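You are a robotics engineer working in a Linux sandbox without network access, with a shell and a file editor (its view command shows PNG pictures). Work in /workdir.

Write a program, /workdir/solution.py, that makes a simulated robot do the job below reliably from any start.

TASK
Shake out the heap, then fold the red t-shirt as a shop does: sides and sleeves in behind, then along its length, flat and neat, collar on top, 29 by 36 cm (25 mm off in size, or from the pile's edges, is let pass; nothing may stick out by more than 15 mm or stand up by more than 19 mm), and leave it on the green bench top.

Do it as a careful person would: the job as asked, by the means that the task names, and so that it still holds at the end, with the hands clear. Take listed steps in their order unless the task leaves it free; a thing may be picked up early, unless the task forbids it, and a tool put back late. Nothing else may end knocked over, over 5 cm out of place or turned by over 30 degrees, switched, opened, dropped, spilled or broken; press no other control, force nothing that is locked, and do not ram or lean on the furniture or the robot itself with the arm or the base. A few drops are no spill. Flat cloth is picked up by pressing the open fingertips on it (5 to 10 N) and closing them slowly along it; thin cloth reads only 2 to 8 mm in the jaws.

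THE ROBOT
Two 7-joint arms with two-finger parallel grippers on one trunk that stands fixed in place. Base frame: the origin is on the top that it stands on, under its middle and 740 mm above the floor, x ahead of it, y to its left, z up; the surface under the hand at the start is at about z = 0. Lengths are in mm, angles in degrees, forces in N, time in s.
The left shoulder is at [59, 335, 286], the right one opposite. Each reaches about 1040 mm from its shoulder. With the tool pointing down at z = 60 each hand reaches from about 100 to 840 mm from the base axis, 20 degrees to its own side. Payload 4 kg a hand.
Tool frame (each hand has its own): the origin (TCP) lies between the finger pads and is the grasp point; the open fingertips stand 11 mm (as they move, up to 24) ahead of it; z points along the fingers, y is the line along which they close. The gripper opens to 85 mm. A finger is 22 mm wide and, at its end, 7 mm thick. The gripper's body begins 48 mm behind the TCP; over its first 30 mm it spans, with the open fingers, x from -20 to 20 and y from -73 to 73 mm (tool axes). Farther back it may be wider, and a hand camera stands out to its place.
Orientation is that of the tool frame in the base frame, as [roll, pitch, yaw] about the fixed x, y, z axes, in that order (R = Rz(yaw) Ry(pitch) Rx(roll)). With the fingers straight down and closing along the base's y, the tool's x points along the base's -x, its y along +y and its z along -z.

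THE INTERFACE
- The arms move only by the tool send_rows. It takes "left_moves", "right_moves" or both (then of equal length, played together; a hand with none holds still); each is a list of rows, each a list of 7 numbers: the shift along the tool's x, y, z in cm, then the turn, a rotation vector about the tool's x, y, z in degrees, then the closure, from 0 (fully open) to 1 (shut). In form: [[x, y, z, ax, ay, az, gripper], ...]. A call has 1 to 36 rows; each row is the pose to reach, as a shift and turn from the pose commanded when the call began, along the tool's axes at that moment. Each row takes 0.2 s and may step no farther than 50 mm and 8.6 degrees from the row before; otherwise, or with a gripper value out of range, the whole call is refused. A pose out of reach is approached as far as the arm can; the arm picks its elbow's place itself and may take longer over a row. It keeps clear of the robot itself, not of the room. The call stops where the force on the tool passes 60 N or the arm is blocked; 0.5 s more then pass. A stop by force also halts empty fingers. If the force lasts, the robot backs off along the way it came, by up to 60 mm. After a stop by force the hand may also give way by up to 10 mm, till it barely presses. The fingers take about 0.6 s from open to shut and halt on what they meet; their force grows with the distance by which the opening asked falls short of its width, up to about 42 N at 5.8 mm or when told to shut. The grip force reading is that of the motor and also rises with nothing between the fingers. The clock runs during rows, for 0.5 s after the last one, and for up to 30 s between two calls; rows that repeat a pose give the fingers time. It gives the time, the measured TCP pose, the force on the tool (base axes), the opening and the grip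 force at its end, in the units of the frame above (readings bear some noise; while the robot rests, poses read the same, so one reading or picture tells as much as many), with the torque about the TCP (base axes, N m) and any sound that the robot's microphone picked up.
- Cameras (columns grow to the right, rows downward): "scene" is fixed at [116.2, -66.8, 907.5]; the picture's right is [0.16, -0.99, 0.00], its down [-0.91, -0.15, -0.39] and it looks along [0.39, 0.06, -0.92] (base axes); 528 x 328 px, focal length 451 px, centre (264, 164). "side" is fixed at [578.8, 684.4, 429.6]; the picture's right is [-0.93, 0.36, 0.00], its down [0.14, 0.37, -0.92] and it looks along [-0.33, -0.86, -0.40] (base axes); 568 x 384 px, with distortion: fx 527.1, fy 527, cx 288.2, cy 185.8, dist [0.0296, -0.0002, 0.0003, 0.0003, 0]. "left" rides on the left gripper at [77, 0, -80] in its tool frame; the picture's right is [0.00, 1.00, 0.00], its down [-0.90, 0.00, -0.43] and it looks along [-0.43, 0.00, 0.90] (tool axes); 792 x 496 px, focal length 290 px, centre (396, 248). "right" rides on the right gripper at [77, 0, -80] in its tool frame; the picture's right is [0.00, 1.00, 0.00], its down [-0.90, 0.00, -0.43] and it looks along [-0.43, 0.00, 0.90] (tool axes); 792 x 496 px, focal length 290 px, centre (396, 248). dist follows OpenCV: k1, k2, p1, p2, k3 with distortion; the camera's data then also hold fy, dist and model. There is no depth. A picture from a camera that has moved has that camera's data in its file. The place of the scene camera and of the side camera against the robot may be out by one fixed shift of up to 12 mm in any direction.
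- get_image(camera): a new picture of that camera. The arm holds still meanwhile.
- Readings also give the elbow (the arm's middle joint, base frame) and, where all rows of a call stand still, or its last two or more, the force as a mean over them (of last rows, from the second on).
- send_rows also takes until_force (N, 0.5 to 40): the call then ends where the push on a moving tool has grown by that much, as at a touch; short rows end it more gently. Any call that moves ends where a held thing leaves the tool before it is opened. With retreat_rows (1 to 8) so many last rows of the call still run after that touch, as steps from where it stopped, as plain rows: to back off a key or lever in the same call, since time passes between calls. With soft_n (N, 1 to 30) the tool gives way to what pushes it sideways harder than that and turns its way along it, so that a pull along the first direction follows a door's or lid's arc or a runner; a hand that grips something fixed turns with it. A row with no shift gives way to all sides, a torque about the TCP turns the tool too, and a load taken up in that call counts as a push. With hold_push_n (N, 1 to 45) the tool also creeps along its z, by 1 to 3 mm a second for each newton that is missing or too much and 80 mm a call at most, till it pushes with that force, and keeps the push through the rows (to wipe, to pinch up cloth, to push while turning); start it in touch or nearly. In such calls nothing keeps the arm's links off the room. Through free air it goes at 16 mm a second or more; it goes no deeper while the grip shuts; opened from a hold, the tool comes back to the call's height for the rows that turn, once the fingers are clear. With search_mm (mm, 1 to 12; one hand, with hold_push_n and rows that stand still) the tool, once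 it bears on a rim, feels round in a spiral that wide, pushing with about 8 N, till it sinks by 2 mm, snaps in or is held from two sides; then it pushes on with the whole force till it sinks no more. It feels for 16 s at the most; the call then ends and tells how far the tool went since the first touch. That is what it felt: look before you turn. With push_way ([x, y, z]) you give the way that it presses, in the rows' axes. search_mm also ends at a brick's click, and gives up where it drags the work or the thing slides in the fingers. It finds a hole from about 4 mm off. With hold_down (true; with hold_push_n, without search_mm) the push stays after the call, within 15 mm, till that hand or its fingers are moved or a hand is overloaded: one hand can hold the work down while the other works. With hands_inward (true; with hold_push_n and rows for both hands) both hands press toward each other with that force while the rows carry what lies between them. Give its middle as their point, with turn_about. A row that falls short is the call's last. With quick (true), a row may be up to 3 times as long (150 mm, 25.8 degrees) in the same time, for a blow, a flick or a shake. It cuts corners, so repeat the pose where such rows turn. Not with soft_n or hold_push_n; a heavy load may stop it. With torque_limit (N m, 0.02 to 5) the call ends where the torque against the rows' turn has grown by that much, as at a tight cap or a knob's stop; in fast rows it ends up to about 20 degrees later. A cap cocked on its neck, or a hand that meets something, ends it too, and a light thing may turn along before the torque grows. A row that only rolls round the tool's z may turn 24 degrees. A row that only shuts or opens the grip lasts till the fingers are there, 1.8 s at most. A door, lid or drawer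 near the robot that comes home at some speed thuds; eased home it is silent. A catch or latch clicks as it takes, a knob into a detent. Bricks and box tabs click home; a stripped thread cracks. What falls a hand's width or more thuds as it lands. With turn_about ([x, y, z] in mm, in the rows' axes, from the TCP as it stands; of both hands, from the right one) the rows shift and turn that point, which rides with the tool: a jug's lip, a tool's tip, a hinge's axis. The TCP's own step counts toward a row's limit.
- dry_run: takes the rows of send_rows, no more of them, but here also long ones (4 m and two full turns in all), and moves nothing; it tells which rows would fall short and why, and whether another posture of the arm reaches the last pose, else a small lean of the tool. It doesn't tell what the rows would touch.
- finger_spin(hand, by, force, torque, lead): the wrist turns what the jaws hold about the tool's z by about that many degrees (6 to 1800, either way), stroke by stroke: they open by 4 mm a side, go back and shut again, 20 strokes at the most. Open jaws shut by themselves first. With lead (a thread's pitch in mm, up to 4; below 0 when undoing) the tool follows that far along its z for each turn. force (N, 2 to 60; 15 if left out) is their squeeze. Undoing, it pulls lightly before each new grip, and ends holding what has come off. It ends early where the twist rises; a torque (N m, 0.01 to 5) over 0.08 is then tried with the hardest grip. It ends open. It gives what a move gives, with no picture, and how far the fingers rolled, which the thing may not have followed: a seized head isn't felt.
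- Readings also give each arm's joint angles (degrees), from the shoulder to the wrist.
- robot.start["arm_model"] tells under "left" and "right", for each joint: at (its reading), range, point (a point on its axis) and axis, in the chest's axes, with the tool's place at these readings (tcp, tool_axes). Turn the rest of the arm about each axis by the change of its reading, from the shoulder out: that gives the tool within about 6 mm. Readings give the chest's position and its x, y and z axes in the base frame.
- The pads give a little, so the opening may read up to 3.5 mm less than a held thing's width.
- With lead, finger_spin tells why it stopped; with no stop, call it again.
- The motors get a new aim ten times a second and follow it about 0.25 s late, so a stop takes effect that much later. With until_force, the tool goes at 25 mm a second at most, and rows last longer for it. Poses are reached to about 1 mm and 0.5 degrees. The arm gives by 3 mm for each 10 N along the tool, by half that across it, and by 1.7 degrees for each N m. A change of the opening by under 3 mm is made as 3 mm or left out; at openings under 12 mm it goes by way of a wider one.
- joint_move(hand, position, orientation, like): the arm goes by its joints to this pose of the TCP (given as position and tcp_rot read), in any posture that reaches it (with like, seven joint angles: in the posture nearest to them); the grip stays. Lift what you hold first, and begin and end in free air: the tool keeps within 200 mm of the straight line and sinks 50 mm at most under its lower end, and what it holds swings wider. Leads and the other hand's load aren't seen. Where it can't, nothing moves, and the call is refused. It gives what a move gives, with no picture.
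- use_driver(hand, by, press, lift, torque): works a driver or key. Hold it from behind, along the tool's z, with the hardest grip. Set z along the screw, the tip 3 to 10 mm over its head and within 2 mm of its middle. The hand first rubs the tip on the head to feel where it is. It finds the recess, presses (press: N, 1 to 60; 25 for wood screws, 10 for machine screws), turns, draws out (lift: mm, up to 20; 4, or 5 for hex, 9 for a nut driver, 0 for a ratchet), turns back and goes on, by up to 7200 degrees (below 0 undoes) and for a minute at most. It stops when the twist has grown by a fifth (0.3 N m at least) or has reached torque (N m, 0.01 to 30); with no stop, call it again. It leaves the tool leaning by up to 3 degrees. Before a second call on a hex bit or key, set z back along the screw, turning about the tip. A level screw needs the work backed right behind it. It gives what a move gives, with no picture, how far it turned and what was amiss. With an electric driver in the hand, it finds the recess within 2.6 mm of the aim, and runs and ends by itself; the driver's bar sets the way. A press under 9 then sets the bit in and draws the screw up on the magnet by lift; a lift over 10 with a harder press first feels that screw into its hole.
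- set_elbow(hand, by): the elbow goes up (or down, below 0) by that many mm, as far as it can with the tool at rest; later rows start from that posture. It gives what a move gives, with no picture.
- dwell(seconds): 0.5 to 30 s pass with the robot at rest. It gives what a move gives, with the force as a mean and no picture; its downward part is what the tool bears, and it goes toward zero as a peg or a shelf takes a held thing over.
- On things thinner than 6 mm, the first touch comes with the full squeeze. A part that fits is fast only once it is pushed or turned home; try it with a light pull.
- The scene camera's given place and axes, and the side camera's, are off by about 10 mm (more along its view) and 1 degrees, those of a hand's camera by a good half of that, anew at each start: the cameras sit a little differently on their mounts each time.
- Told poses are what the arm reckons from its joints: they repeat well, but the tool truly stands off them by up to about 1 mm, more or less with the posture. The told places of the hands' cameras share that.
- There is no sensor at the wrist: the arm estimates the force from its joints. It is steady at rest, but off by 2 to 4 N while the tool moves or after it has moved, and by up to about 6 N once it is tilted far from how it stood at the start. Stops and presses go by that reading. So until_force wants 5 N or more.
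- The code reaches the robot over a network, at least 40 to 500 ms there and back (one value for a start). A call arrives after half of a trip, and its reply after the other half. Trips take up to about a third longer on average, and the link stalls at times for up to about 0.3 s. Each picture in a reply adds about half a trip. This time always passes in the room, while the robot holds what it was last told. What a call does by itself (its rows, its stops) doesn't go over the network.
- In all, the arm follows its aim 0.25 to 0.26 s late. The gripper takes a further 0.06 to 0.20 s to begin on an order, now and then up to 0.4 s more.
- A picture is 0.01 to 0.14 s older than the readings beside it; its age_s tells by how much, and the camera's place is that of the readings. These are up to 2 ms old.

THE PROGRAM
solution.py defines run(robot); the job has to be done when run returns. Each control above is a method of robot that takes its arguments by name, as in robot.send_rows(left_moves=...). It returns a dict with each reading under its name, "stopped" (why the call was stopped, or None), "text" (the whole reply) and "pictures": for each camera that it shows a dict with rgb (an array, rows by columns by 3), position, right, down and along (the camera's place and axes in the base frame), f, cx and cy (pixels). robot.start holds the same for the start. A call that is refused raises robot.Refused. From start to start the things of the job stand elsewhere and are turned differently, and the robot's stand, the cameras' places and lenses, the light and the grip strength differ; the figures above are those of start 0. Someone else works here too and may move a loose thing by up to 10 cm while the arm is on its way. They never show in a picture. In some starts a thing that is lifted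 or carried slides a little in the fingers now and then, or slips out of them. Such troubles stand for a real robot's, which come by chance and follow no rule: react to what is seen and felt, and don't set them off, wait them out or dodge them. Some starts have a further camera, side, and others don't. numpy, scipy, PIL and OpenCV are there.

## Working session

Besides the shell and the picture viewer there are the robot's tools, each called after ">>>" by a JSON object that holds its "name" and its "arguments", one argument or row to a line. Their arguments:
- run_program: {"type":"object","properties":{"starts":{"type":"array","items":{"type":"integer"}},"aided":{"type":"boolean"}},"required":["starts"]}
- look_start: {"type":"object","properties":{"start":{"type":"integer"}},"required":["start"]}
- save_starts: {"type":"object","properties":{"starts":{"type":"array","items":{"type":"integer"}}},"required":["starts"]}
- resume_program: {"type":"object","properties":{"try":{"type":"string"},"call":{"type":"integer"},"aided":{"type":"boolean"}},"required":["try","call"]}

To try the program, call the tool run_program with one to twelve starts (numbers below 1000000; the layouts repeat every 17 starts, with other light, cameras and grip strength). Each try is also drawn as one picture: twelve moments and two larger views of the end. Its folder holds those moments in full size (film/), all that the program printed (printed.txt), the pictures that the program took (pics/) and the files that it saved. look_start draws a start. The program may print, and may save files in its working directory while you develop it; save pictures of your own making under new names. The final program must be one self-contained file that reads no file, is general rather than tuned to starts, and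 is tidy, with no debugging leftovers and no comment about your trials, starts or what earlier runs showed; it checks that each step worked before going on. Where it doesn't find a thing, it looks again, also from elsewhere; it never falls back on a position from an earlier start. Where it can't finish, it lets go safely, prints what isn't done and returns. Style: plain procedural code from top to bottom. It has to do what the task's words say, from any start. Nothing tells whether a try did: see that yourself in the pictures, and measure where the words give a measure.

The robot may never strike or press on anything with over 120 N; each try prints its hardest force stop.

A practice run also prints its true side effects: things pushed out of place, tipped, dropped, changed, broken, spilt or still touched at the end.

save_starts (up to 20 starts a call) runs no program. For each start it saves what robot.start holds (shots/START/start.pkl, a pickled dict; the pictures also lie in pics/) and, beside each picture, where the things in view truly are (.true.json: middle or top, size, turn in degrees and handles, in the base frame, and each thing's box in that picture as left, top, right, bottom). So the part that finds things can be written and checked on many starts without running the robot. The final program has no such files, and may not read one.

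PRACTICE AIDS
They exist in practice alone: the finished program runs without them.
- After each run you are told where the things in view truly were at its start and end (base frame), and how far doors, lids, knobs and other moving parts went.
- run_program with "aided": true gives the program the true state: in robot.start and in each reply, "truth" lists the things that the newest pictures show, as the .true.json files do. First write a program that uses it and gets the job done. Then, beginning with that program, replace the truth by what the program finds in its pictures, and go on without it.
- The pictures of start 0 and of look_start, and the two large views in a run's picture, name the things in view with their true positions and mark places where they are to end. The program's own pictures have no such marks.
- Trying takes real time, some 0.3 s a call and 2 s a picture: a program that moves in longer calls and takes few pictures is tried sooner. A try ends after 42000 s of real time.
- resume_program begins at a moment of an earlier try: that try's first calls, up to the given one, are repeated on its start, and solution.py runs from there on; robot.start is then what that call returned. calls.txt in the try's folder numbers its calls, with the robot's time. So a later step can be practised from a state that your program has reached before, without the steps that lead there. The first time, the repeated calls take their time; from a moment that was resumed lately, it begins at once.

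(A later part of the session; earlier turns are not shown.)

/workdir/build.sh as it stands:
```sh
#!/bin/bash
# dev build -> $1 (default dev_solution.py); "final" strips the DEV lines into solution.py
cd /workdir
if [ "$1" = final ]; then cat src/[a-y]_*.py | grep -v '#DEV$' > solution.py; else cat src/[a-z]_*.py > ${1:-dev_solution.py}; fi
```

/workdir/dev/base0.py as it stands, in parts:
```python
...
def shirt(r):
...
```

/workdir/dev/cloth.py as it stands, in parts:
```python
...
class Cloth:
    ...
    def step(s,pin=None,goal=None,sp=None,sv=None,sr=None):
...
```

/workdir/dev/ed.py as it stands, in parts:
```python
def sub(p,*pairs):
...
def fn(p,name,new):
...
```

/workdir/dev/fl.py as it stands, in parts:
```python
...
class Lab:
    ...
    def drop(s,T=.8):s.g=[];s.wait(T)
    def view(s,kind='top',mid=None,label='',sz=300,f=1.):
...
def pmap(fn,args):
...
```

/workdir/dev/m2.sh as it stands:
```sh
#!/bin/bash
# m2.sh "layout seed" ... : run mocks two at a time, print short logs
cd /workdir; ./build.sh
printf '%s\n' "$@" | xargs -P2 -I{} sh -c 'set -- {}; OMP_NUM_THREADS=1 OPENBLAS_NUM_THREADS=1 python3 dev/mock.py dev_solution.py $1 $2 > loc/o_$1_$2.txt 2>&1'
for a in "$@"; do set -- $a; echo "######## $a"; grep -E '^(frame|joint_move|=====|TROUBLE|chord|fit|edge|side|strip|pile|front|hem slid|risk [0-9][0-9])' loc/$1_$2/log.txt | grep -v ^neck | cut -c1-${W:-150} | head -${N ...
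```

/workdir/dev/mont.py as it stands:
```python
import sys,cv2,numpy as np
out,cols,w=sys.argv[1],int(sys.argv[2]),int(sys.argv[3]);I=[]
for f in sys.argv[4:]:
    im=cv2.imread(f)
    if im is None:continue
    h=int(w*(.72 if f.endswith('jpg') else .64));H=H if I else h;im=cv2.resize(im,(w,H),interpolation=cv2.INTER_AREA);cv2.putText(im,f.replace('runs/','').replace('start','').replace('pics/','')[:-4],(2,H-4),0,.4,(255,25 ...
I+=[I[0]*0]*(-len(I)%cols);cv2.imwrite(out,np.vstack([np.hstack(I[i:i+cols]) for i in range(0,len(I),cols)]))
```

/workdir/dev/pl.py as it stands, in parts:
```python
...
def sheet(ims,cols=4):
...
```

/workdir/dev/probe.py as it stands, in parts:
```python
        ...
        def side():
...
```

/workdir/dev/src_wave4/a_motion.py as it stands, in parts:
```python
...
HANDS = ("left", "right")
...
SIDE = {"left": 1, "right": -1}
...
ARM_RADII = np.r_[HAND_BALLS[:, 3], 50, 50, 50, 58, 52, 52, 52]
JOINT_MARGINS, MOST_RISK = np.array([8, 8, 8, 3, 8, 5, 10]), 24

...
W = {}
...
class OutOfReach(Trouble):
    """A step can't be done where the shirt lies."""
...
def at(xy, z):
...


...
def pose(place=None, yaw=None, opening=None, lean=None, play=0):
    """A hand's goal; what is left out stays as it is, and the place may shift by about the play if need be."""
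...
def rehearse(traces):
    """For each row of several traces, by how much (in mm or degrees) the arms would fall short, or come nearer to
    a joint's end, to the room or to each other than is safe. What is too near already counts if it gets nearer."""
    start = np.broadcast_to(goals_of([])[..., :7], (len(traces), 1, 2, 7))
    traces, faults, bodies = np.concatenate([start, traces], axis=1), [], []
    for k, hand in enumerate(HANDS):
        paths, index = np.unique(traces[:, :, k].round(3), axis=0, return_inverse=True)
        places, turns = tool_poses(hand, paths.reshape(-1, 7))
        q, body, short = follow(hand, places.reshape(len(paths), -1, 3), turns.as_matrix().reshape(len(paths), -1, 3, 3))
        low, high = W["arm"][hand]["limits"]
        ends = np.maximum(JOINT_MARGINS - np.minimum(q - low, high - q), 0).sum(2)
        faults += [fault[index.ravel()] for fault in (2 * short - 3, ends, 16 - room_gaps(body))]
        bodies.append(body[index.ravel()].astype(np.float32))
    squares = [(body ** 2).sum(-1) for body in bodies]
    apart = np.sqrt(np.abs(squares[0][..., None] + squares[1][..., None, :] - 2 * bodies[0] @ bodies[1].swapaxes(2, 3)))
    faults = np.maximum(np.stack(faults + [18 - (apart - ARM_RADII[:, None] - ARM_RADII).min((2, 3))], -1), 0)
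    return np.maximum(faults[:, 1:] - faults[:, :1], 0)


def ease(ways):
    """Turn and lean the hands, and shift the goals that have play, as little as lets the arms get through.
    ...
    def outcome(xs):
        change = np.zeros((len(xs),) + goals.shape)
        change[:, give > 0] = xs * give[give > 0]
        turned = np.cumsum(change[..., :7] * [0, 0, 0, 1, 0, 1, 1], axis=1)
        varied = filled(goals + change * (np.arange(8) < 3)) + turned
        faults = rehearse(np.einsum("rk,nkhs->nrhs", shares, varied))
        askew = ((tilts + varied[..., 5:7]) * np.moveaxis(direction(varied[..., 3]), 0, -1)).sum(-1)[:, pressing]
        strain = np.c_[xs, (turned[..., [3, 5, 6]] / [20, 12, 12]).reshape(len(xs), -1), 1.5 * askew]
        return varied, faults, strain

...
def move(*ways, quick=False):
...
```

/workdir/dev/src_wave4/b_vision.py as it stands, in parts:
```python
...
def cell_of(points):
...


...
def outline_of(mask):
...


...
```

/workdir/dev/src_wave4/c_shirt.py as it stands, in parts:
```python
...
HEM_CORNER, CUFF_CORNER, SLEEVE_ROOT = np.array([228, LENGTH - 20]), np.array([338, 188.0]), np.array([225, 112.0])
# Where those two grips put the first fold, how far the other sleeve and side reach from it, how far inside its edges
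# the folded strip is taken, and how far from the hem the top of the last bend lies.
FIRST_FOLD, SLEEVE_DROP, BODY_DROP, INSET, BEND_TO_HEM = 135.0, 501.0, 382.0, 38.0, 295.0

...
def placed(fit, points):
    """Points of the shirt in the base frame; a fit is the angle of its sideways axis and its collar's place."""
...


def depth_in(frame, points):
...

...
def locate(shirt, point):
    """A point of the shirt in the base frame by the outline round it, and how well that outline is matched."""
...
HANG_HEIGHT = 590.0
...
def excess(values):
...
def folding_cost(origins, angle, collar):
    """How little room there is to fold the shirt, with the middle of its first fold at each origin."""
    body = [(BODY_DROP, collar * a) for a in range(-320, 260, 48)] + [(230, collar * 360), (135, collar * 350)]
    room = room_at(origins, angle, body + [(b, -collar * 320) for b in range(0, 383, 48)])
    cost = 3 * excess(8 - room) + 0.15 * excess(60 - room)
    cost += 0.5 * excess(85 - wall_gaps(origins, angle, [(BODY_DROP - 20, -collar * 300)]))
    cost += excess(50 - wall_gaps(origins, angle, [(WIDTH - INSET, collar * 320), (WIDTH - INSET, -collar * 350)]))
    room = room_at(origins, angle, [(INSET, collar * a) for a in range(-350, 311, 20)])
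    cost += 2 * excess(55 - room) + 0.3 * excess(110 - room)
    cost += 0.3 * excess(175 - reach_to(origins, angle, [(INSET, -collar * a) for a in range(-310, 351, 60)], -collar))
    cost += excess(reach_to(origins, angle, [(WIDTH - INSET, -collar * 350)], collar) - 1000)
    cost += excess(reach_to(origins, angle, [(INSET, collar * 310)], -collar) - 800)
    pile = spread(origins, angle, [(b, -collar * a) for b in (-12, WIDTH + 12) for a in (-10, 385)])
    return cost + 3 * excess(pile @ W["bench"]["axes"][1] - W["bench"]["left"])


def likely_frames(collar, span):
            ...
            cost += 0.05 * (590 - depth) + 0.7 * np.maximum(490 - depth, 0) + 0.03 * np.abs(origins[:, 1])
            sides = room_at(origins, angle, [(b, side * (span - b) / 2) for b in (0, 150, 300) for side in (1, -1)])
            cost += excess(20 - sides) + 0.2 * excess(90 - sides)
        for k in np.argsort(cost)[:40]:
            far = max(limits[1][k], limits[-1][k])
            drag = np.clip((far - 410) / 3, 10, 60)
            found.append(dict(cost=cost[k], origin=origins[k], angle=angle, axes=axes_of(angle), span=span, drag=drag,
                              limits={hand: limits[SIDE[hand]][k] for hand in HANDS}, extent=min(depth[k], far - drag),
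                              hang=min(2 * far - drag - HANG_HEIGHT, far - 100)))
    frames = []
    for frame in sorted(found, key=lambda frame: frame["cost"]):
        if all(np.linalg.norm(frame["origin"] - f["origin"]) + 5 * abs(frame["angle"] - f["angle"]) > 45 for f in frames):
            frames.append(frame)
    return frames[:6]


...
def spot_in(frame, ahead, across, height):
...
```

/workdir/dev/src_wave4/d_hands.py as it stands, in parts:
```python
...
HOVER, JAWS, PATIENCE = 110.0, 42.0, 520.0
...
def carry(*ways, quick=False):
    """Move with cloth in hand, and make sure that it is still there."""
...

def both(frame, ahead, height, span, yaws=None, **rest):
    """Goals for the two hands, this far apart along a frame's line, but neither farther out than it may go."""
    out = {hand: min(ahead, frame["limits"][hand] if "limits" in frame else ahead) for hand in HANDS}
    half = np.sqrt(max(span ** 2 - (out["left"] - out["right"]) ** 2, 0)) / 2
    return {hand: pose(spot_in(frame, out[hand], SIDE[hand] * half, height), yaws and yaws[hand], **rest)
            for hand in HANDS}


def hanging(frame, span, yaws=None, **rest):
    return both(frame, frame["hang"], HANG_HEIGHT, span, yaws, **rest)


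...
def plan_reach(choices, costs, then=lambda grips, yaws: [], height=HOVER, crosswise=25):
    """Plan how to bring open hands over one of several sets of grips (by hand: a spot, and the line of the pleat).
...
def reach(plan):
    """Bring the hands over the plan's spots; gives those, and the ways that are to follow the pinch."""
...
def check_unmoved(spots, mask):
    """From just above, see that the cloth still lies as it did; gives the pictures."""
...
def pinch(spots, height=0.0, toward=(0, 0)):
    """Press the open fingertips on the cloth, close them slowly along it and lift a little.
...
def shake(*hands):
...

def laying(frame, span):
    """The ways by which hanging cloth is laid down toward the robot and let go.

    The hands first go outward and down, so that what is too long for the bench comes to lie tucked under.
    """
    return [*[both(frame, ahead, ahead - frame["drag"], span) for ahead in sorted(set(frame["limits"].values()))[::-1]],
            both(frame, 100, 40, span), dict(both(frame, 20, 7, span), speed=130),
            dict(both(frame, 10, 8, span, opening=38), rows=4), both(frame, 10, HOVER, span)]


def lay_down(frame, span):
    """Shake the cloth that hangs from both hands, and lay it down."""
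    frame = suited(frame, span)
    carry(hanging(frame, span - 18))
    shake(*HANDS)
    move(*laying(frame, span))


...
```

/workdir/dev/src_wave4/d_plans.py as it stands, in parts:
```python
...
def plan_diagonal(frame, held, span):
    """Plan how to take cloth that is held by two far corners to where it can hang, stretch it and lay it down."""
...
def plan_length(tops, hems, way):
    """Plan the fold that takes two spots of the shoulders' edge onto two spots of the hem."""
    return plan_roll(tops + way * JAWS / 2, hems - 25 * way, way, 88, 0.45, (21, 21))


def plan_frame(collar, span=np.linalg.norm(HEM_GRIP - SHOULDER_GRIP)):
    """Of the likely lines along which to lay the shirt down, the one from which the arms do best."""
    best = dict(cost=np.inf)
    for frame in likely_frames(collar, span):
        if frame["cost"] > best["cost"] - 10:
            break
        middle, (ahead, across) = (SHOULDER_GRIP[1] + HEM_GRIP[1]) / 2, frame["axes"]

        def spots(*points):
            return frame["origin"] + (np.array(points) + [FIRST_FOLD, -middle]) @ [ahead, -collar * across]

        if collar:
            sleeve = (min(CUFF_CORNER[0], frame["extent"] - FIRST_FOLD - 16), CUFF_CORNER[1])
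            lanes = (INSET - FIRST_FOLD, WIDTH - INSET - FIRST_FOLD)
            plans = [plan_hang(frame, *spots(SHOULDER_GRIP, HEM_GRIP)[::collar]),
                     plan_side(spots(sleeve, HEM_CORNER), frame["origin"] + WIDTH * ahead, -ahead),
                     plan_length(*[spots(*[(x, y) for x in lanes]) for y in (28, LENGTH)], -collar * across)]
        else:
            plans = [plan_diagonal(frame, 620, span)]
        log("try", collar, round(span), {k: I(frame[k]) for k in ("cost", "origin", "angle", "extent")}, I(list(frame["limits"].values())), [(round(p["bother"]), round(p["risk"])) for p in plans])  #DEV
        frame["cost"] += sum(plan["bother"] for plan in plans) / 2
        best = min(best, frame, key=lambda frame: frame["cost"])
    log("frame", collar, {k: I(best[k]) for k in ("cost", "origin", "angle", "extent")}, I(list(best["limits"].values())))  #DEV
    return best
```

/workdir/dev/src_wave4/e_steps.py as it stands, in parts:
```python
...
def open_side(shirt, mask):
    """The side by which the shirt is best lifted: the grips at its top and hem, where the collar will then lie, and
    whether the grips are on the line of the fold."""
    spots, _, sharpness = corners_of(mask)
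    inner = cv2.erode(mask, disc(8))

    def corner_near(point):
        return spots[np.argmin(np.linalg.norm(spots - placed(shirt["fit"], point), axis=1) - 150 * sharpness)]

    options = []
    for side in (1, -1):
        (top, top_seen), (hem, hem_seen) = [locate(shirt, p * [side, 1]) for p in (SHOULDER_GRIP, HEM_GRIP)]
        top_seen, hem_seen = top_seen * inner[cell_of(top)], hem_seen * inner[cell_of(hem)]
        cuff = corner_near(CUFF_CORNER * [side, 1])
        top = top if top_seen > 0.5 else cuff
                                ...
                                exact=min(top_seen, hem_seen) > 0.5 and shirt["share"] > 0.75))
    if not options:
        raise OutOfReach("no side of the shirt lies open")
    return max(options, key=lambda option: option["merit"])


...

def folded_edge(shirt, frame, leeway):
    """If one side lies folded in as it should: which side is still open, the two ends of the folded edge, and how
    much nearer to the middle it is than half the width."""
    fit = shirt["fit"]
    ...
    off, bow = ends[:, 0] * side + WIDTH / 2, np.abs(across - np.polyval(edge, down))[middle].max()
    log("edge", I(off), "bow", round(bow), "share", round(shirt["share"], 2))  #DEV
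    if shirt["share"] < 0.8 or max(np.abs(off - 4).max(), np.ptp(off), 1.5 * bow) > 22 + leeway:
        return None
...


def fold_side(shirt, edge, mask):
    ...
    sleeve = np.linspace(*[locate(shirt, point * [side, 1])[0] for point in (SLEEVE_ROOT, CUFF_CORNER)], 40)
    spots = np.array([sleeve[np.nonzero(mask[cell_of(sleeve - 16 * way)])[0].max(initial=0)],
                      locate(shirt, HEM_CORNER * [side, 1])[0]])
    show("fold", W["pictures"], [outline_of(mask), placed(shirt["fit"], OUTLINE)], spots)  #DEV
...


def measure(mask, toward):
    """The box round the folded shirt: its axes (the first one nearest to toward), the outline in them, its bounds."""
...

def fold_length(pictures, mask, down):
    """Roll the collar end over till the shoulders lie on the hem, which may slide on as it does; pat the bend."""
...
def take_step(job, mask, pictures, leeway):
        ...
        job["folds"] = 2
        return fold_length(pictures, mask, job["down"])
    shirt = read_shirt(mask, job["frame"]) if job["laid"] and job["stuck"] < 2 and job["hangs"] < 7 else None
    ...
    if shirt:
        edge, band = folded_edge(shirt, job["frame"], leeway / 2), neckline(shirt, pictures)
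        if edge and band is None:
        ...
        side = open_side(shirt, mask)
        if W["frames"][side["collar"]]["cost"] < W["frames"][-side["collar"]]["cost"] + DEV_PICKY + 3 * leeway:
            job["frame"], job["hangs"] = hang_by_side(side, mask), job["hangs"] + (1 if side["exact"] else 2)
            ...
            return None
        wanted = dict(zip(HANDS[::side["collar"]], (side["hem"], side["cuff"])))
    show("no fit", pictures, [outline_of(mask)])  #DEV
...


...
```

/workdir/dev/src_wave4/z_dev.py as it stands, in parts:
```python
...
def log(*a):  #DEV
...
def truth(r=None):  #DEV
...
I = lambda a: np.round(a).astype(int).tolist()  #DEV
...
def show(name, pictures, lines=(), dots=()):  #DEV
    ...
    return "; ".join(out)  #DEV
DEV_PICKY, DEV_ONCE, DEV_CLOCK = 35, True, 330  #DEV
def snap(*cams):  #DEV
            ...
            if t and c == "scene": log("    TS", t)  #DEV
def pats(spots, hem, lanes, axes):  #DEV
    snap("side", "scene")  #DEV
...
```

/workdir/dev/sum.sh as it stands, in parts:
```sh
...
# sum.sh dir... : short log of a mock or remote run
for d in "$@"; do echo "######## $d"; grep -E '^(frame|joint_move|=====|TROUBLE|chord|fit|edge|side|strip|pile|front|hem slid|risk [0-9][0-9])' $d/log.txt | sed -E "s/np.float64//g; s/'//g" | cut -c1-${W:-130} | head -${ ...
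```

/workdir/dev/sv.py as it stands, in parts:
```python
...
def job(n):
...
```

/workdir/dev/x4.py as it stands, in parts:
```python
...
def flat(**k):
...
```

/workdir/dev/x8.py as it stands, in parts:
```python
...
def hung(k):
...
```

View /workdir/v/a.png

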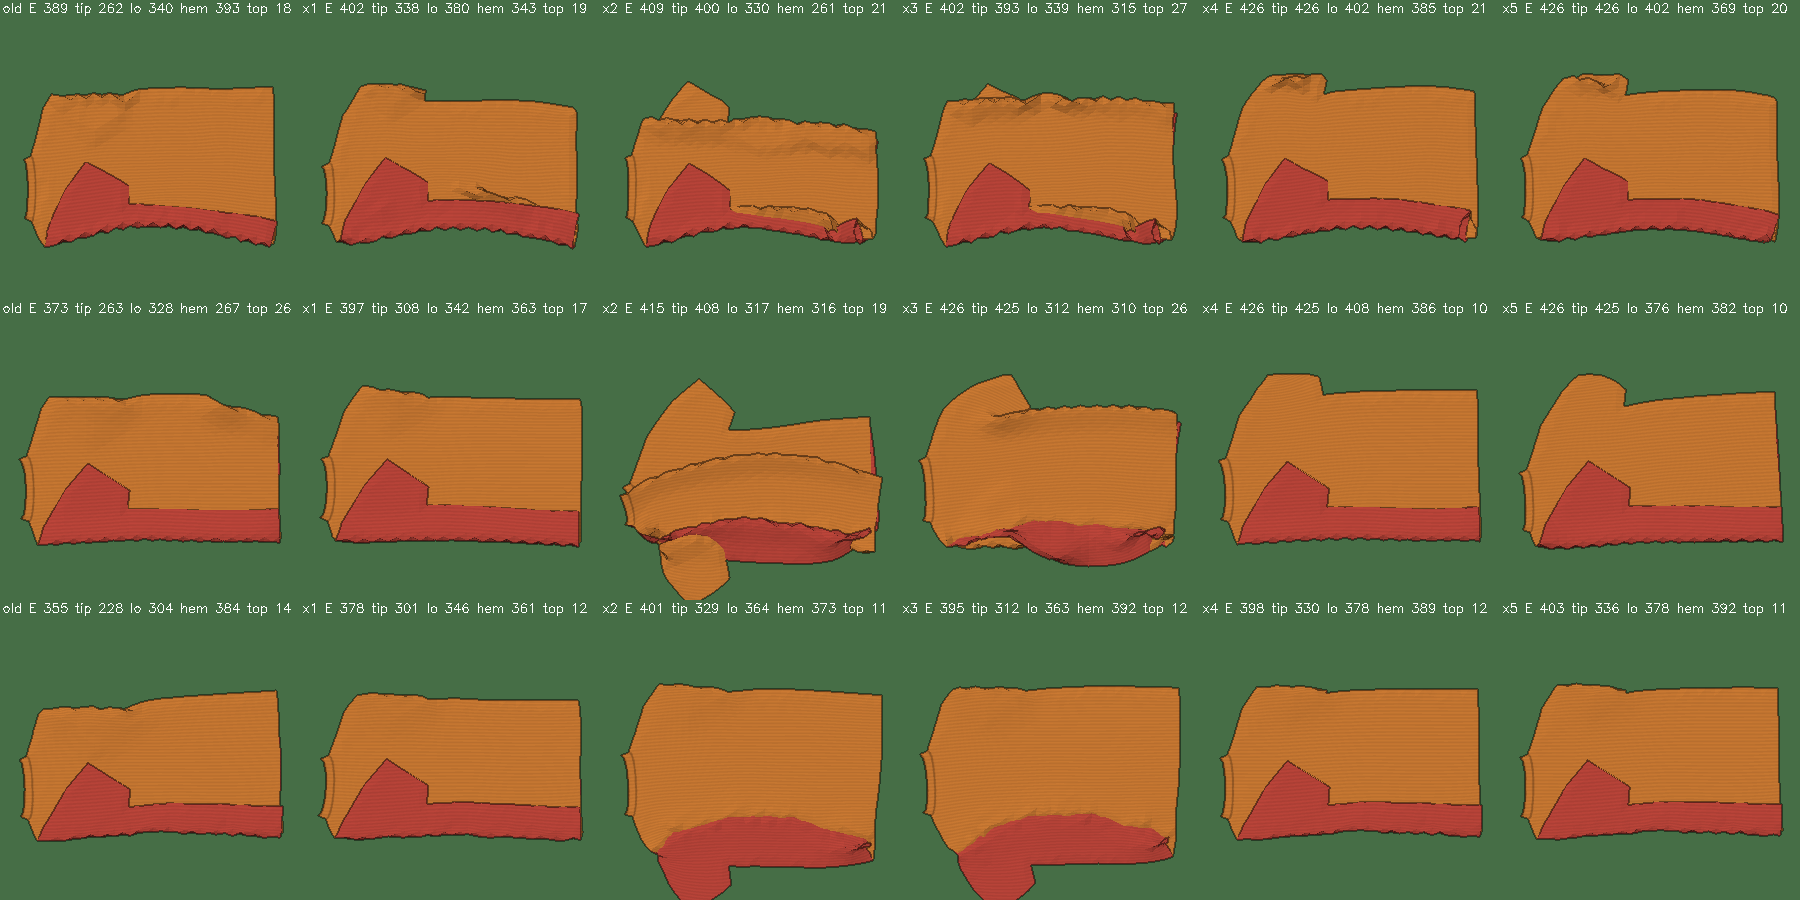

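```bash
cd /workdir; cat > dev/x9.py <<'E'
import sys;sys.path.insert(0,'/workdir/dev')
from x8 import *
def lay2(a):
    "path: (ahead,z,rows)"
    name,D,path,k=a;L=hung(k);c=L.c;dx=path[0][0];c.x[:,0]+=dx
    for g in L.g:g['p'][0]+=dx
    c.pl=f4(np.array([[0,0,1.],[-1,0,0]]));c.pd=np.float32([c.h/2,-D+2]);P=[np.array([dx,590.])]
    for a,z,n in path[1:]:P+=list(np.linspace(P[-1],[a,z],n*10+1)[1:])
    P+=[P[-1]]*20;q=P[0].copy();r=q.copy()
    for p in P:
        r+=(p-r)*.02/.08;q+=(r-q)*.02/.08
        for g in L.g:g['p'][[0,2]]=q
        L.step()
    L.drop(.5);x=c.x;tip=L.at(366,186);sl=(L.u>200)&(L.d<330);hem=L.at(247,678)
    t=f'{name} E {x[sl,0].max():.0f} tip {tip[0]:.0f} hem {hem[0]:.0f} top {x[x[:,0]>150,2].max():.0f}'
    L.view('top',[230,-339,0],t,260,.62);return L.ims,t
A=400;END=[(100,90,9),(20,12,4),(10,8,1)]
X=dict(old=[(240,),(A,390,6),(100,40,10),(20,7,4),(10,8,1)],
 a=[(A-200,),(A,560,3),(A-10,390,2)]+END,
 b=[(A-300,),(A,590,3),(A-10,390,2)]+END,
 c=[(A-300,),(A,560,3),(A,400,2)]+END,
 d=[(A-300,),(A,540,4),(A,400,2)]+END,
 e=[(A-250,),(A,590,2),(A,400,3)]+END,
 f=[(A-300,),(A,590,3),(A,400,3)]+END)
if __name__=='__main__':
    ks=eval(sys.argv[1]);D=int(sys.argv[2])
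    R=pmap(lay2,[(n,D,p,k) for k in ks for n,p in X.items()]);n=len(X);sheet([[r[0][0] for r in R[i:i+n]] for i in range(0,len(R),n)])
E
time OMP_NUM_THREADS=1 python3 dev/x9.py "[{},dict(bend=.01,comp=.02,mut=.5,damp=2,drag=.004),dict(bend=.04,comp=.02,mut=.4,damp=2)]" 428
```

```text
real	1m0.771s
user	1m55.031s
sys	0m0.206s
```

View /workdir/v/a.png

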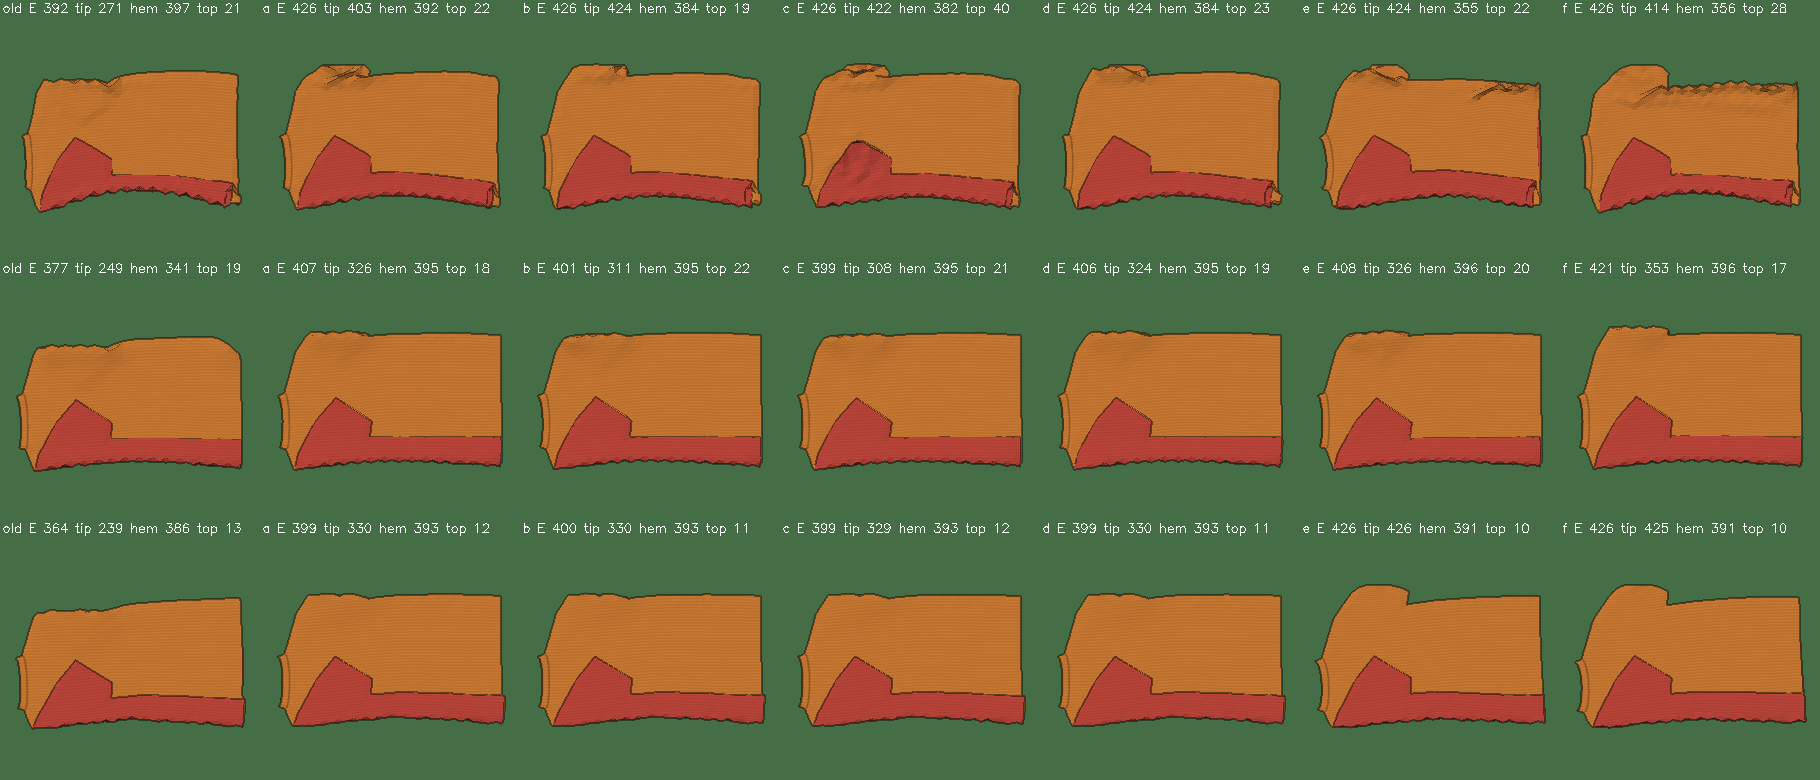

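```bash
cd /workdir; cat > /tmp/e1.py <<'E'
import sys;sys.path.insert(0,'/workdir/dev')
from ed import *
sub('a_motion.py',
 ("JOINT_MARGINS, MOST_RISK = np.array([8, 8, 8, 3, 8, 5, 10]), 24",
  "JOINT_MARGINS, JOINT_WEIGHTS, MOST_RISK = np.array([8, 8, 8, 4, 8, 5, 10]), np.array([1, 1, 1, 3, 1, 1, 1]), 24"),
 ("ends = np.maximum(JOINT_MARGINS - np.minimum(q - low, high - q), 0).sum(2)",
  "ends = np.maximum(JOINT_MARGINS - np.minimum(q - low, high - q), 0) @ JOINT_WEIGHTS"),
 ("        strain = np.c_[xs, (turned[..., [3, 5, 6]] / [20, 12, 12]).reshape(len(xs), -1), 1.5 * askew]\n",
  "        aslant = np.maximum(np.linalg.norm(varied[:, 1:, :, 5:7], axis=-1) - 20, 0).reshape(len(xs), -1)\n"
  "        strain = np.c_[xs, (turned[..., [3, 5, 6]] / [20, 12, 12]).reshape(len(xs), -1), 1.5 * askew, aslant / 3]\n"))
sub('c_shirt.py',
 ("FIRST_FOLD, SLEEVE_DROP, BODY_DROP, INSET, BEND_TO_HEM = 135.0, 501.0, 382.0, 38.0, 295.0",
  "FIRST_FOLD, SLEEVE_DROP, BODY_DROP, INSET = 135.0, 501.0, 382.0, 32.0\n"
  "# Where the two hands pat the pile: along it from the hem, and across it from its middle.\n"
  "PATS = np.array([[(18, -80), (-12, 125)], [(-12, -125), (18, 80)],\n"
  "                 *[[(along, -122), (along, 122)] for along in (-95, -178, -262)]])"),
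 ("# Where those two grips put the first fold, how far the other sleeve and side reach from it, how far inside its edges\n# the folded strip is taken, and how far from the hem the top of the last bend lies.",
  "# Where those two grips put the first fold, how far the other sleeve and side reach from it, and how far inside its\n# edges the folded strip is taken."),
 ("cost += 2 * excess(55 - room) + 0.3 * excess(110 - room)","cost += 2 * excess(49 - room) + 0.3 * excess(104 - room)"),
 ("hang=min(2 * far - drag - HANG_HEIGHT, far - 100)))","hang=far - (300 if far < 540 else 100)))"))
fn('d_hands.py','both','''
def both(frame, ahead, height, span, yaws=None, **rest):
    """Goals for the two hands, this far apart along a frame's line, but neither farther out than it may go."""
    back, out = W["bench"]["axes"][0], {}
    for hand in HANDS:
        to_wall = W["bench"]["wall"] - 26 - spot_in(frame, 0, SIDE[hand] * span / 2, 0)[:2] @ back
        out[hand] = min(ahead, frame.get("limits", {}).get(hand, ahead), to_wall / (frame["axes"][0] @ back))
    half = np.sqrt(max(span ** 2 - (out["left"] - out["right"]) ** 2, 0)) / 2
    return {hand: pose(spot_in(frame, out[hand], SIDE[hand] * half, height), yaws and yaws[hand], **rest)
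            for hand in HANDS}
''')
fn('d_hands.py','laying','''
def laying(frame, span):
    """The ways by which hanging cloth is swung outward, laid down toward the robot and let go."""
    (near, far), drag = sorted(frame["limits"].values()), frame["drag"]
    return [dict(both(frame, far, HANG_HEIGHT, span), speed=600, rows=3),
            dict(both(frame, far, far - drag, span), speed=340),
            *[both(frame, ahead, ahead - drag, span) for ahead in (near, 100) if ahead < far - 10],
            dict(both(frame, 20, 8, span), speed=130), dict(both(frame, 10, 8, span, opening=38), rows=4),
            both(frame, 10, HOVER, span)]
''')
sub('d_hands.py',
 ("    move(*laying(frame, span))\n","    trials(frame, span)  #DEV\n    move(*laying(frame, span), quick=True)\n"))
sub('d_plans.py',("hems - 25 * way","hems - 10 * way"),
 ("            plans = [plan_diagonal(frame, 620, span)]\n",
  "            ends = [(spot_in(frame, 20, side * (span / 2 - 35), 0)[:2], frame[\"angle\"] + 90) for side in (1, -1)]\n"
  "            plans = [plan_diagonal(frame, 620, span), plan_reach([dict(zip(HANDS, ends))], [0], crosswise=10)]\n"))
sub('e_steps.py',
 ('''    """The side by which the shirt is best lifted: the grips at its top and hem, where the collar will then lie, and
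    whether the grips are on the line of the fold."""''','''    """The side, if any, by which the shirt is best lifted: the grips at its top and hem, where the collar will then
    lie, and whether the grips are on the line of the fold."""'''),
 ('''    if not options:
        raise OutOfReach("no side of the shirt lies open")
    return max(options, key=lambda option: option["merit"])''','''    return max(options, key=lambda option: option["merit"], default=None)'''),
 ("def folded_edge(shirt, frame, leeway):\n    \"\"\"If one side lies folded in as it should: which side is still open, the two ends of the folded edge, and how\n    much nearer to the middle it is than half the width.\"\"\"",
  "def folded_edge(shirt, mask, frame, leeway):\n    \"\"\"If one side lies folded in as it should and the other sleeve isn't caught under the body: which side is still\n    open, the two ends of the folded edge, and how much nearer to the middle it is than half the width.\"\"\""),
 ('''    log("edge", I(off), "bow", round(bow), "share", round(shirt["share"], 2))  #DEV
    if shirt["share"] < 0.8 or max(''','''    sleeve = mask[cell_of(placed(fit, [side * (254 - 3 * leeway), 170]))]
    log("edge", I(off), "bow", round(bow), "share", round(shirt["share"], 2), "M", 135 + max([x for x in range(150, 380, 2) if mask[cell_of(placed(fit, [side * x, 170]))]], default=0))  #DEV
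    if not sleeve or shirt["share"] < 0.8 or max('''),
 ('''    spots = np.array([sleeve[np.nonzero(mask[cell_of(sleeve - 16 * way)])[0].max(initial=0)],
                      locate(shirt, HEM_CORNER * [side, 1])[0]])''',
  '''    free = (mask[cell_of(sleeve - 16 * way)] > 0) & (sleeve @ W["bench"]["axes"][0] < W["bench"]["wall"] - 45)
    spots = np.array([sleeve[np.nonzero(free)[0].max(initial=0)], locate(shirt, HEM_CORNER * [side, 1])[0]])'''),
 ("folded_edge(shirt, job[\"frame\"], leeway / 2)","folded_edge(shirt, mask, job[\"frame\"], leeway / 2)"),
 ("return fold_length(pictures, mask, job[\"down\"])","return fold_length(mask, job[\"down\"])"),
 ('''        if W["frames"][side["collar"]]["cost"] < W["frames"][-side["collar"]]["cost"] + DEV_PICKY + 3 * leeway:''',
  '''        if side and W["frames"][side["collar"]]["cost"] < W["frames"][-side["collar"]]["cost"] + DEV_PICKY + 3 * leeway:'''),
 ('''        wanted = dict(zip(HANDS[::side["collar"]], (side["hem"], side["cuff"])))''',
  '''        wanted = side and dict(zip(HANDS[::side["collar"]], (side["hem"], side["cuff"])))'''))
fn('e_steps.py','hem_of','''
def pat(hands, spots, slant):
    """Press the open fingertips down on two spots, if the arms are free to; they come down on this slant."""
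    ways, risk, _ = ease([{hand: pose(at(spot + shift, height)) for hand, spot in zip(hands, spots)}
                          for shift, height in ((-slant, 60), (0, 8), (0, 60))])
    log("pat", I(spots), round(risk))  #DEV
    if risk < MOST_RISK / 2:
        move(*ways)
''')
fn('e_steps.py','fold_length','''
def fold_length(mask, down):
    """Roll the collar end over till the shoulders lie on the hem, and pat the pile flat."""
    axes, points, (low, high) = measure(mask, down)
    shoulders, waist = [points[np.abs(points[:, 0] - along) < 25, 1] for along in (low[0] + 80, high[0] - 60)]
    lanes = shoulders.min() + INSET, shoulders.max() - INSET
    tops = np.array([(points[np.abs(points[:, 1] - lane) < 8, 0].min(), lane) for lane in lanes])
    hem = np.array([high[0], (waist.min() + waist.max()) / 2])
    ends = hem + (tops - tops.mean(0)) * [-1, 1]
    show("fold", W["pictures"], [outline_of(mask)], np.vstack([tops, ends]) @ axes)  #DEV
    spots, ways = reach(plan_length(tops @ axes, ends @ axes, axes[0]))
    check_unmoved(spots, mask)
    pinch(spots, 0, axes[0])
    carry(*ways[:3])
    move(*ways[3:])
    snap("side", "scene")  #DEV
    for pair in PATS:
        pat(spots, (hem + pair) @ axes, 25 * axes[0] * (pair[0, 0] > -50))
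        snap("side")  #DEV
''')
s=open('/workdir/src/z_dev.py').read()
s=s[:s.index('def pats(')].replace('= 35, True, 330','= 100, True, 400')+'''def trials(frame, span):  #DEV
    if W.get("tried") or not 560 < span < 625 or frame["span"] > 650 or hasattr(type(W["robot"]), "savefilm") and not __import__("os").environ.get("TRIALS"): return  #DEV
    W["tried"] = 1; V = [(300, 3, 3), (200, 5, 4), (300, 3, 4), (200, 3, 2), (250, 2, 3), (300, 4, 3)]  #DEV
    for i in (0, 3):  #DEV
        L, n, m = V[(i + int(W["bench"]["wall"] + 25) // 50 + (W["bench"]["left"] > 700)) % 6]; f = dict(frame, limits={h: min(400, x) for h, x in frame["limits"].items()})  #DEV
        try:  #DEV
            carry(dict(both(f, 400 - L, HANG_HEIGHT, span - 18), speed=150), dict(both(f, 400 - L, HANG_HEIGHT, span - 18), rows=3))  #DEV
            carry(dict(both(f, 400, HANG_HEIGHT, span), speed=700, rows=n), dict(both(f, 400, 390, span), speed=700, rows=m), both(f, 100, 90, span), dict(both(f, 10, 8, span), speed=130), quick=True)  #DEV
            t = truth(); log("TRIAL", (L, n, m), I(list(f["limits"].values())), t and I(depth_in(f, np.array(t["own_corners"])[:, :2]))); snap("scene", "side")  #DEV
            carry(both(f, 330, 360, span - 18), hanging(frame, span - 18))  #DEV
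        except Trouble as e:  #DEV
            log("TRIAL failed", e)  #DEV
            if not all(map(holds, HANDS)): raise  #DEV
    carry(hanging(frame, span - 18)); shake(*HANDS)  #DEV
'''
open('/workdir/src/z_dev.py','w').write(s)
E
python3 /tmp/e1.py && ./build.sh && sed -i 's/hem slid|/TRIAL|pat |/' dev/sum.sh dev/m2.sh && time OMP_NUM_THREADS=1 python3 dev/sv.py 1 3 4 7 14 13 | grep -v -E "^(lane|bench)" | sed "s/'//g"
```

```text
The shirt is shaken out and folded.
The shirt is shaken out and folded.
The shirt is shaken out and folded.
The shirt is shaken out and folded.
The shirt is shaken out and folded.
The shirt is shaken out and folded.
## 1 wall 438 end 739
frame 1 {cost: 164, origin: [130, 248], angle: 0, extent: 510} [560, 400]
frame -1 {cost: 146, origin: [120, 236], angle: -3, extent: 403} [435, 395]
frame 0 {cost: 97, origin: [160, 272], angle: -15, extent: 415} [495, 335]
frame 0 {cost: 49, origin: [215, 356], angle: -15, extent: 465} [545, 385]
## 3 wall 538 end 540
frame 1 {cost: 222, origin: [100, 164], angle: -6, extent: 388} [380, 420]
frame -1 {cost: 207, origin: [100, 152], angle: -6, extent: 428} [380, 440]
frame 0 {cost: 141, origin: [135, 128], angle: 6, extent: 370} [410, 330]
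frame 0 {cost: 97, origin: [95, 164], angle: -6, extent: 412} [375, 450]
## 4 wall 488 end 690
frame 1 {cost: 88, origin: [115, 164], angle: -15, extent: 510} [560, 400]
frame -1 {cost: 119, origin: [115, 164], angle: -15, extent: 408} [440, 400]
frame 0 {cost: 65, origin: [175, 260], angle: -18, extent: 460} [540, 380]
frame 0 {cost: 50, origin: [200, 284], angle: -15, extent: 475} [555, 395]
## 7 wall 538 end 640
frame 1 {cost: 48, origin: [140, 152], angle: -18, extent: 530} [590, 430]
frame -1 {cost: 98, origin: [135, 116], angle: -27, extent: 433} [465, 425]
frame 0 {cost: 36, origin: [150, 176], angle: -27, extent: 492} [560, 425]
frame 0 {cost: 30, origin: [175, 200], angle: -21, extent: 492} [565, 420]
## 14 wall 438 end 640
frame 1 {cost: 202, origin: [120, 224], angle: -3, extent: 457} [480, 385]
frame -1 {cost: 382, origin: [120, 284], angle: -51, extent: 507} [495, 555]
frame 0 {cost: 117, origin: [115, 224], angle: -15, extent: 410} [490, 330]
frame 0 {cost: 82, origin: [140, 260], angle: -9, extent: 435} [515, 355]
## 13 wall 638 end 440
frame 1 {cost: 43, origin: [140, -160], angle: 15, extent: 510} [560, 405]
frame -1 {cost: 86, origin: [120, 80], angle: -24, extent: 510} [400, 560]
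frame 0 {cost: 25, origin: [115, -256], angle: 0, extent: 463} [490, 490]
frame 0 {cost: 20, origin: [115, -208], angle: 0, extent: 463} [490, 490]
real	5m23.353s
user	9m21.884s
sys	0m0.925s
```

```bash
cd /workdir; time (HUNG=-1 W=120 dev/m2.sh "3 1" "1 1" | grep -v ^frame; HUNG=1 W=120 dev/m2.sh "14 2" "1 2" | grep -v ^frame)
```

```text
######## 3 1
===== {'folds': 0, 'hangs': 0, 'stuck': 0} 24.9
fit [(1187, np.float64(1.0), [-6, 188, -218]), (694, np.float64(0.71), [199, 108, 447]), (345, np.float64(0.46), [58, 43
edge [25, 25] bow 6 share 1.0 M 429
front -0.004
risk 15 strain 0.0 left short 9 row 1 at [439, 414, 31, 174, 0, 1, -2] q [-36, 33, -30, 131, -117, -15, -42]
===== {'folds': 1, 'hangs': 0, 'stuck': 0} 48.5
strip [672, 272] [13, 2] [2, 2] widths [264, 271, 272, 272, 272, 273, 272, 273, 273]
pat [[363, 461], [156, 453]] 1
pat [[405, 427], [204, 478]] 0
pat [[393, 345], [151, 370]] 0
pat [[385, 262], [142, 288]] 0
pat [[376, 178], [133, 204]] 0
===== {'folds': 2, 'hangs': 0, 'stuck': 0} 83.7
pile [342, 291] [3, 3] [19, 3] widths [287, 292, 291, 285]
The shirt is shaken out and folded.
clock 84 awake 38 compute 48.3 real 105
######## 1 1
===== {'folds': 0, 'hangs': 0, 'stuck': 0} 24.4
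fit [(1070, np.float64(1.0), [-3, 231, -129]), (615, np.float64(0.69), [198, 121, 540]), (298, np.float64(0.44), [62, 46
edge [23, 25] bow 4 share 1.0 M 403
front -0.013
===== {'folds': 1, 'hangs': 0, 'stuck': 0} 39.1
strip [669, 278] [10, 5] [2, 2] widths [258, 272, 275, 277, 281, 282, 278, 272, 264]
pat [[365, 559], [159, 541]] 0
pat [[409, 527], [206, 568]] 0
pat [[401, 444], [157, 458]] 0
pat [[396, 361], [153, 375]] 0
pat [[392, 277], [148, 291]] 1
===== {'folds': 2, 'hangs': 0, 'stuck': 0} 74.4
pile [342, 315] [2, 8] [8, 4] widths [300, 322, 316, 312]
Not done: the folded shirt is not as neat as asked.
clock 75 awake 30 compute 68.2 real 113
######## 14 2
===== {'folds': 0, 'hangs': 0, 'stuck': 0} 26.1
fit [(1323, np.float64(1.0), [177, 268, 573]), (724, np.float64(0.7), [331, 85, -68]), (325, np.float64(0.45), [113, 473
edge [22, 22] bow 5 share 1.0 M 461
front -0.006
===== {'folds': 1, 'hangs': 0, 'stuck': 0} 42.8
strip [667, 272] [7, 4] [2, 3] widths [267, 268, 272, 271, 273, 276, 272, 271, 263]
pat [[172, -117], [378, -96]] 0
pat [[128, -85], [332, -124]] 0
pat [[135, -3], [379, -13]] 0
pat [[139, 80], [382, 70]] 0
pat [[142, 164], [386, 154]] 0
===== {'folds': 2, 'hangs': 0, 'stuck': 0} 72.4
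pile [330, 292] [2, 4] [6, 4] widths [284, 290, 292, 295]
Not done: the folded shirt is not as neat as asked.
clock 73 awake 34 compute 214.1 real 266
######## 1 2
===== {'folds': 0, 'hangs': 0, 'stuck': 0} 24.4
fit [(1427, np.float64(1.0), [180, 264, 605]), (793, np.float64(0.71), [333, 107, -41]), (359, np.float64(0.47), [116, 4
edge [16, 22] bow 5 share 1.0 M 485
front -0.015
===== {'folds': 1, 'hangs': 0, 'stuck': 0} 41.0
strip [674, 270] [11, 4] [4, 3] widths [263, 267, 271, 272, 274, 270, 268, 269, 264]
pat [[218, -93], [422, -56]] 0
pat [[172, -65], [378, -87]] 0
pat [[172, 18], [416, 27]] 0
pat [[169, 101], [413, 110]] 0
pat [[166, 185], [410, 194]] 0
===== {'folds': 2, 'hangs': 0, 'stuck': 0} 69.8
pile [340, 288] [3, 5] [16, 7] widths [285, 292, 288, 275]
The shirt is shaken out and folded.
clock 70 awake 33 compute 68.9 real 121
real	6m21.513s
user	9m55.949s
sys	0m1.252s
```

```bash
cd /workdir; python3 dev/mont.py v/b.png 3 480 loc/1_1/s0[1-3].jpg loc/14_2/s0[1-3].jpg; grep -E "^(#|choose|risk)" loc/1_1/log.txt | tail -24 | cut -c1-150
```

```text
choose of 16 [(0, 0, 0)] 
choose of 4 [(2, 0, 0)] 
#travel:900 rows 10 clock 24.4 dt 6.0 real 66 miss 0  
choose of 16 [(10, 0, 0)] 
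#reach:970 rows 8 clock 27.8 dt 3.4 real 1 miss 0  
risk 0 strain 6.2 
#pinch:1004 rows 12 clock 31.4 dt 3.6 real 4 miss 0  
#fold_side:1301 rows 8 clock 33.7 dt 2.3 real 3 miss 0  
#fold_side:1302 rows 10 clock 36.4 dt 2.7 real 3 miss 0  
choose of 4 [(2, 0, 0)] 
#travel:900 rows 10 clock 39.1 dt 2.7 real 0 miss 0  
choose of 32 [(26, 6, 1)] left joint 4 4 row 29 at [169, 315, 88, -6, 0, -2, -5]
#reach:970 rows 16 clock 44.9 dt 5.8 real 2 miss 0  
#pinch:1004 rows 12 clock 48.5 dt 3.6 real 4 miss 0  
risk 3 strain 0.0 left joint 4 4 row 9 at [169, 315, 88, -6, 0, -2, -5]
#fold_length:1343 rows 19 clock 53.6 dt 5.1 real 9 miss 1  
#fold_length:1344 rows 9 clock 56.1 dt 2.5 real 4 miss 1  
#pat:1328 rows 7 clock 58.2 dt 2.1 real 3 miss 1  
#pat:1328 rows 6 clock 60.1 dt 1.9 real 3 miss 0  
#pat:1328 rows 7 clock 62.2 dt 2.1 real 3 miss 0  
#pat:1328 rows 7 clock 64.3 dt 2.1 real 3 miss 0  
#pat:1328 rows 9 clock 66.9 dt 2.6 real 4 miss 0  
choose of 4 [(3, 0, 0)] 
#travel:900 rows 16 clock 71.0 dt 4.1 real 2 miss 0  
```

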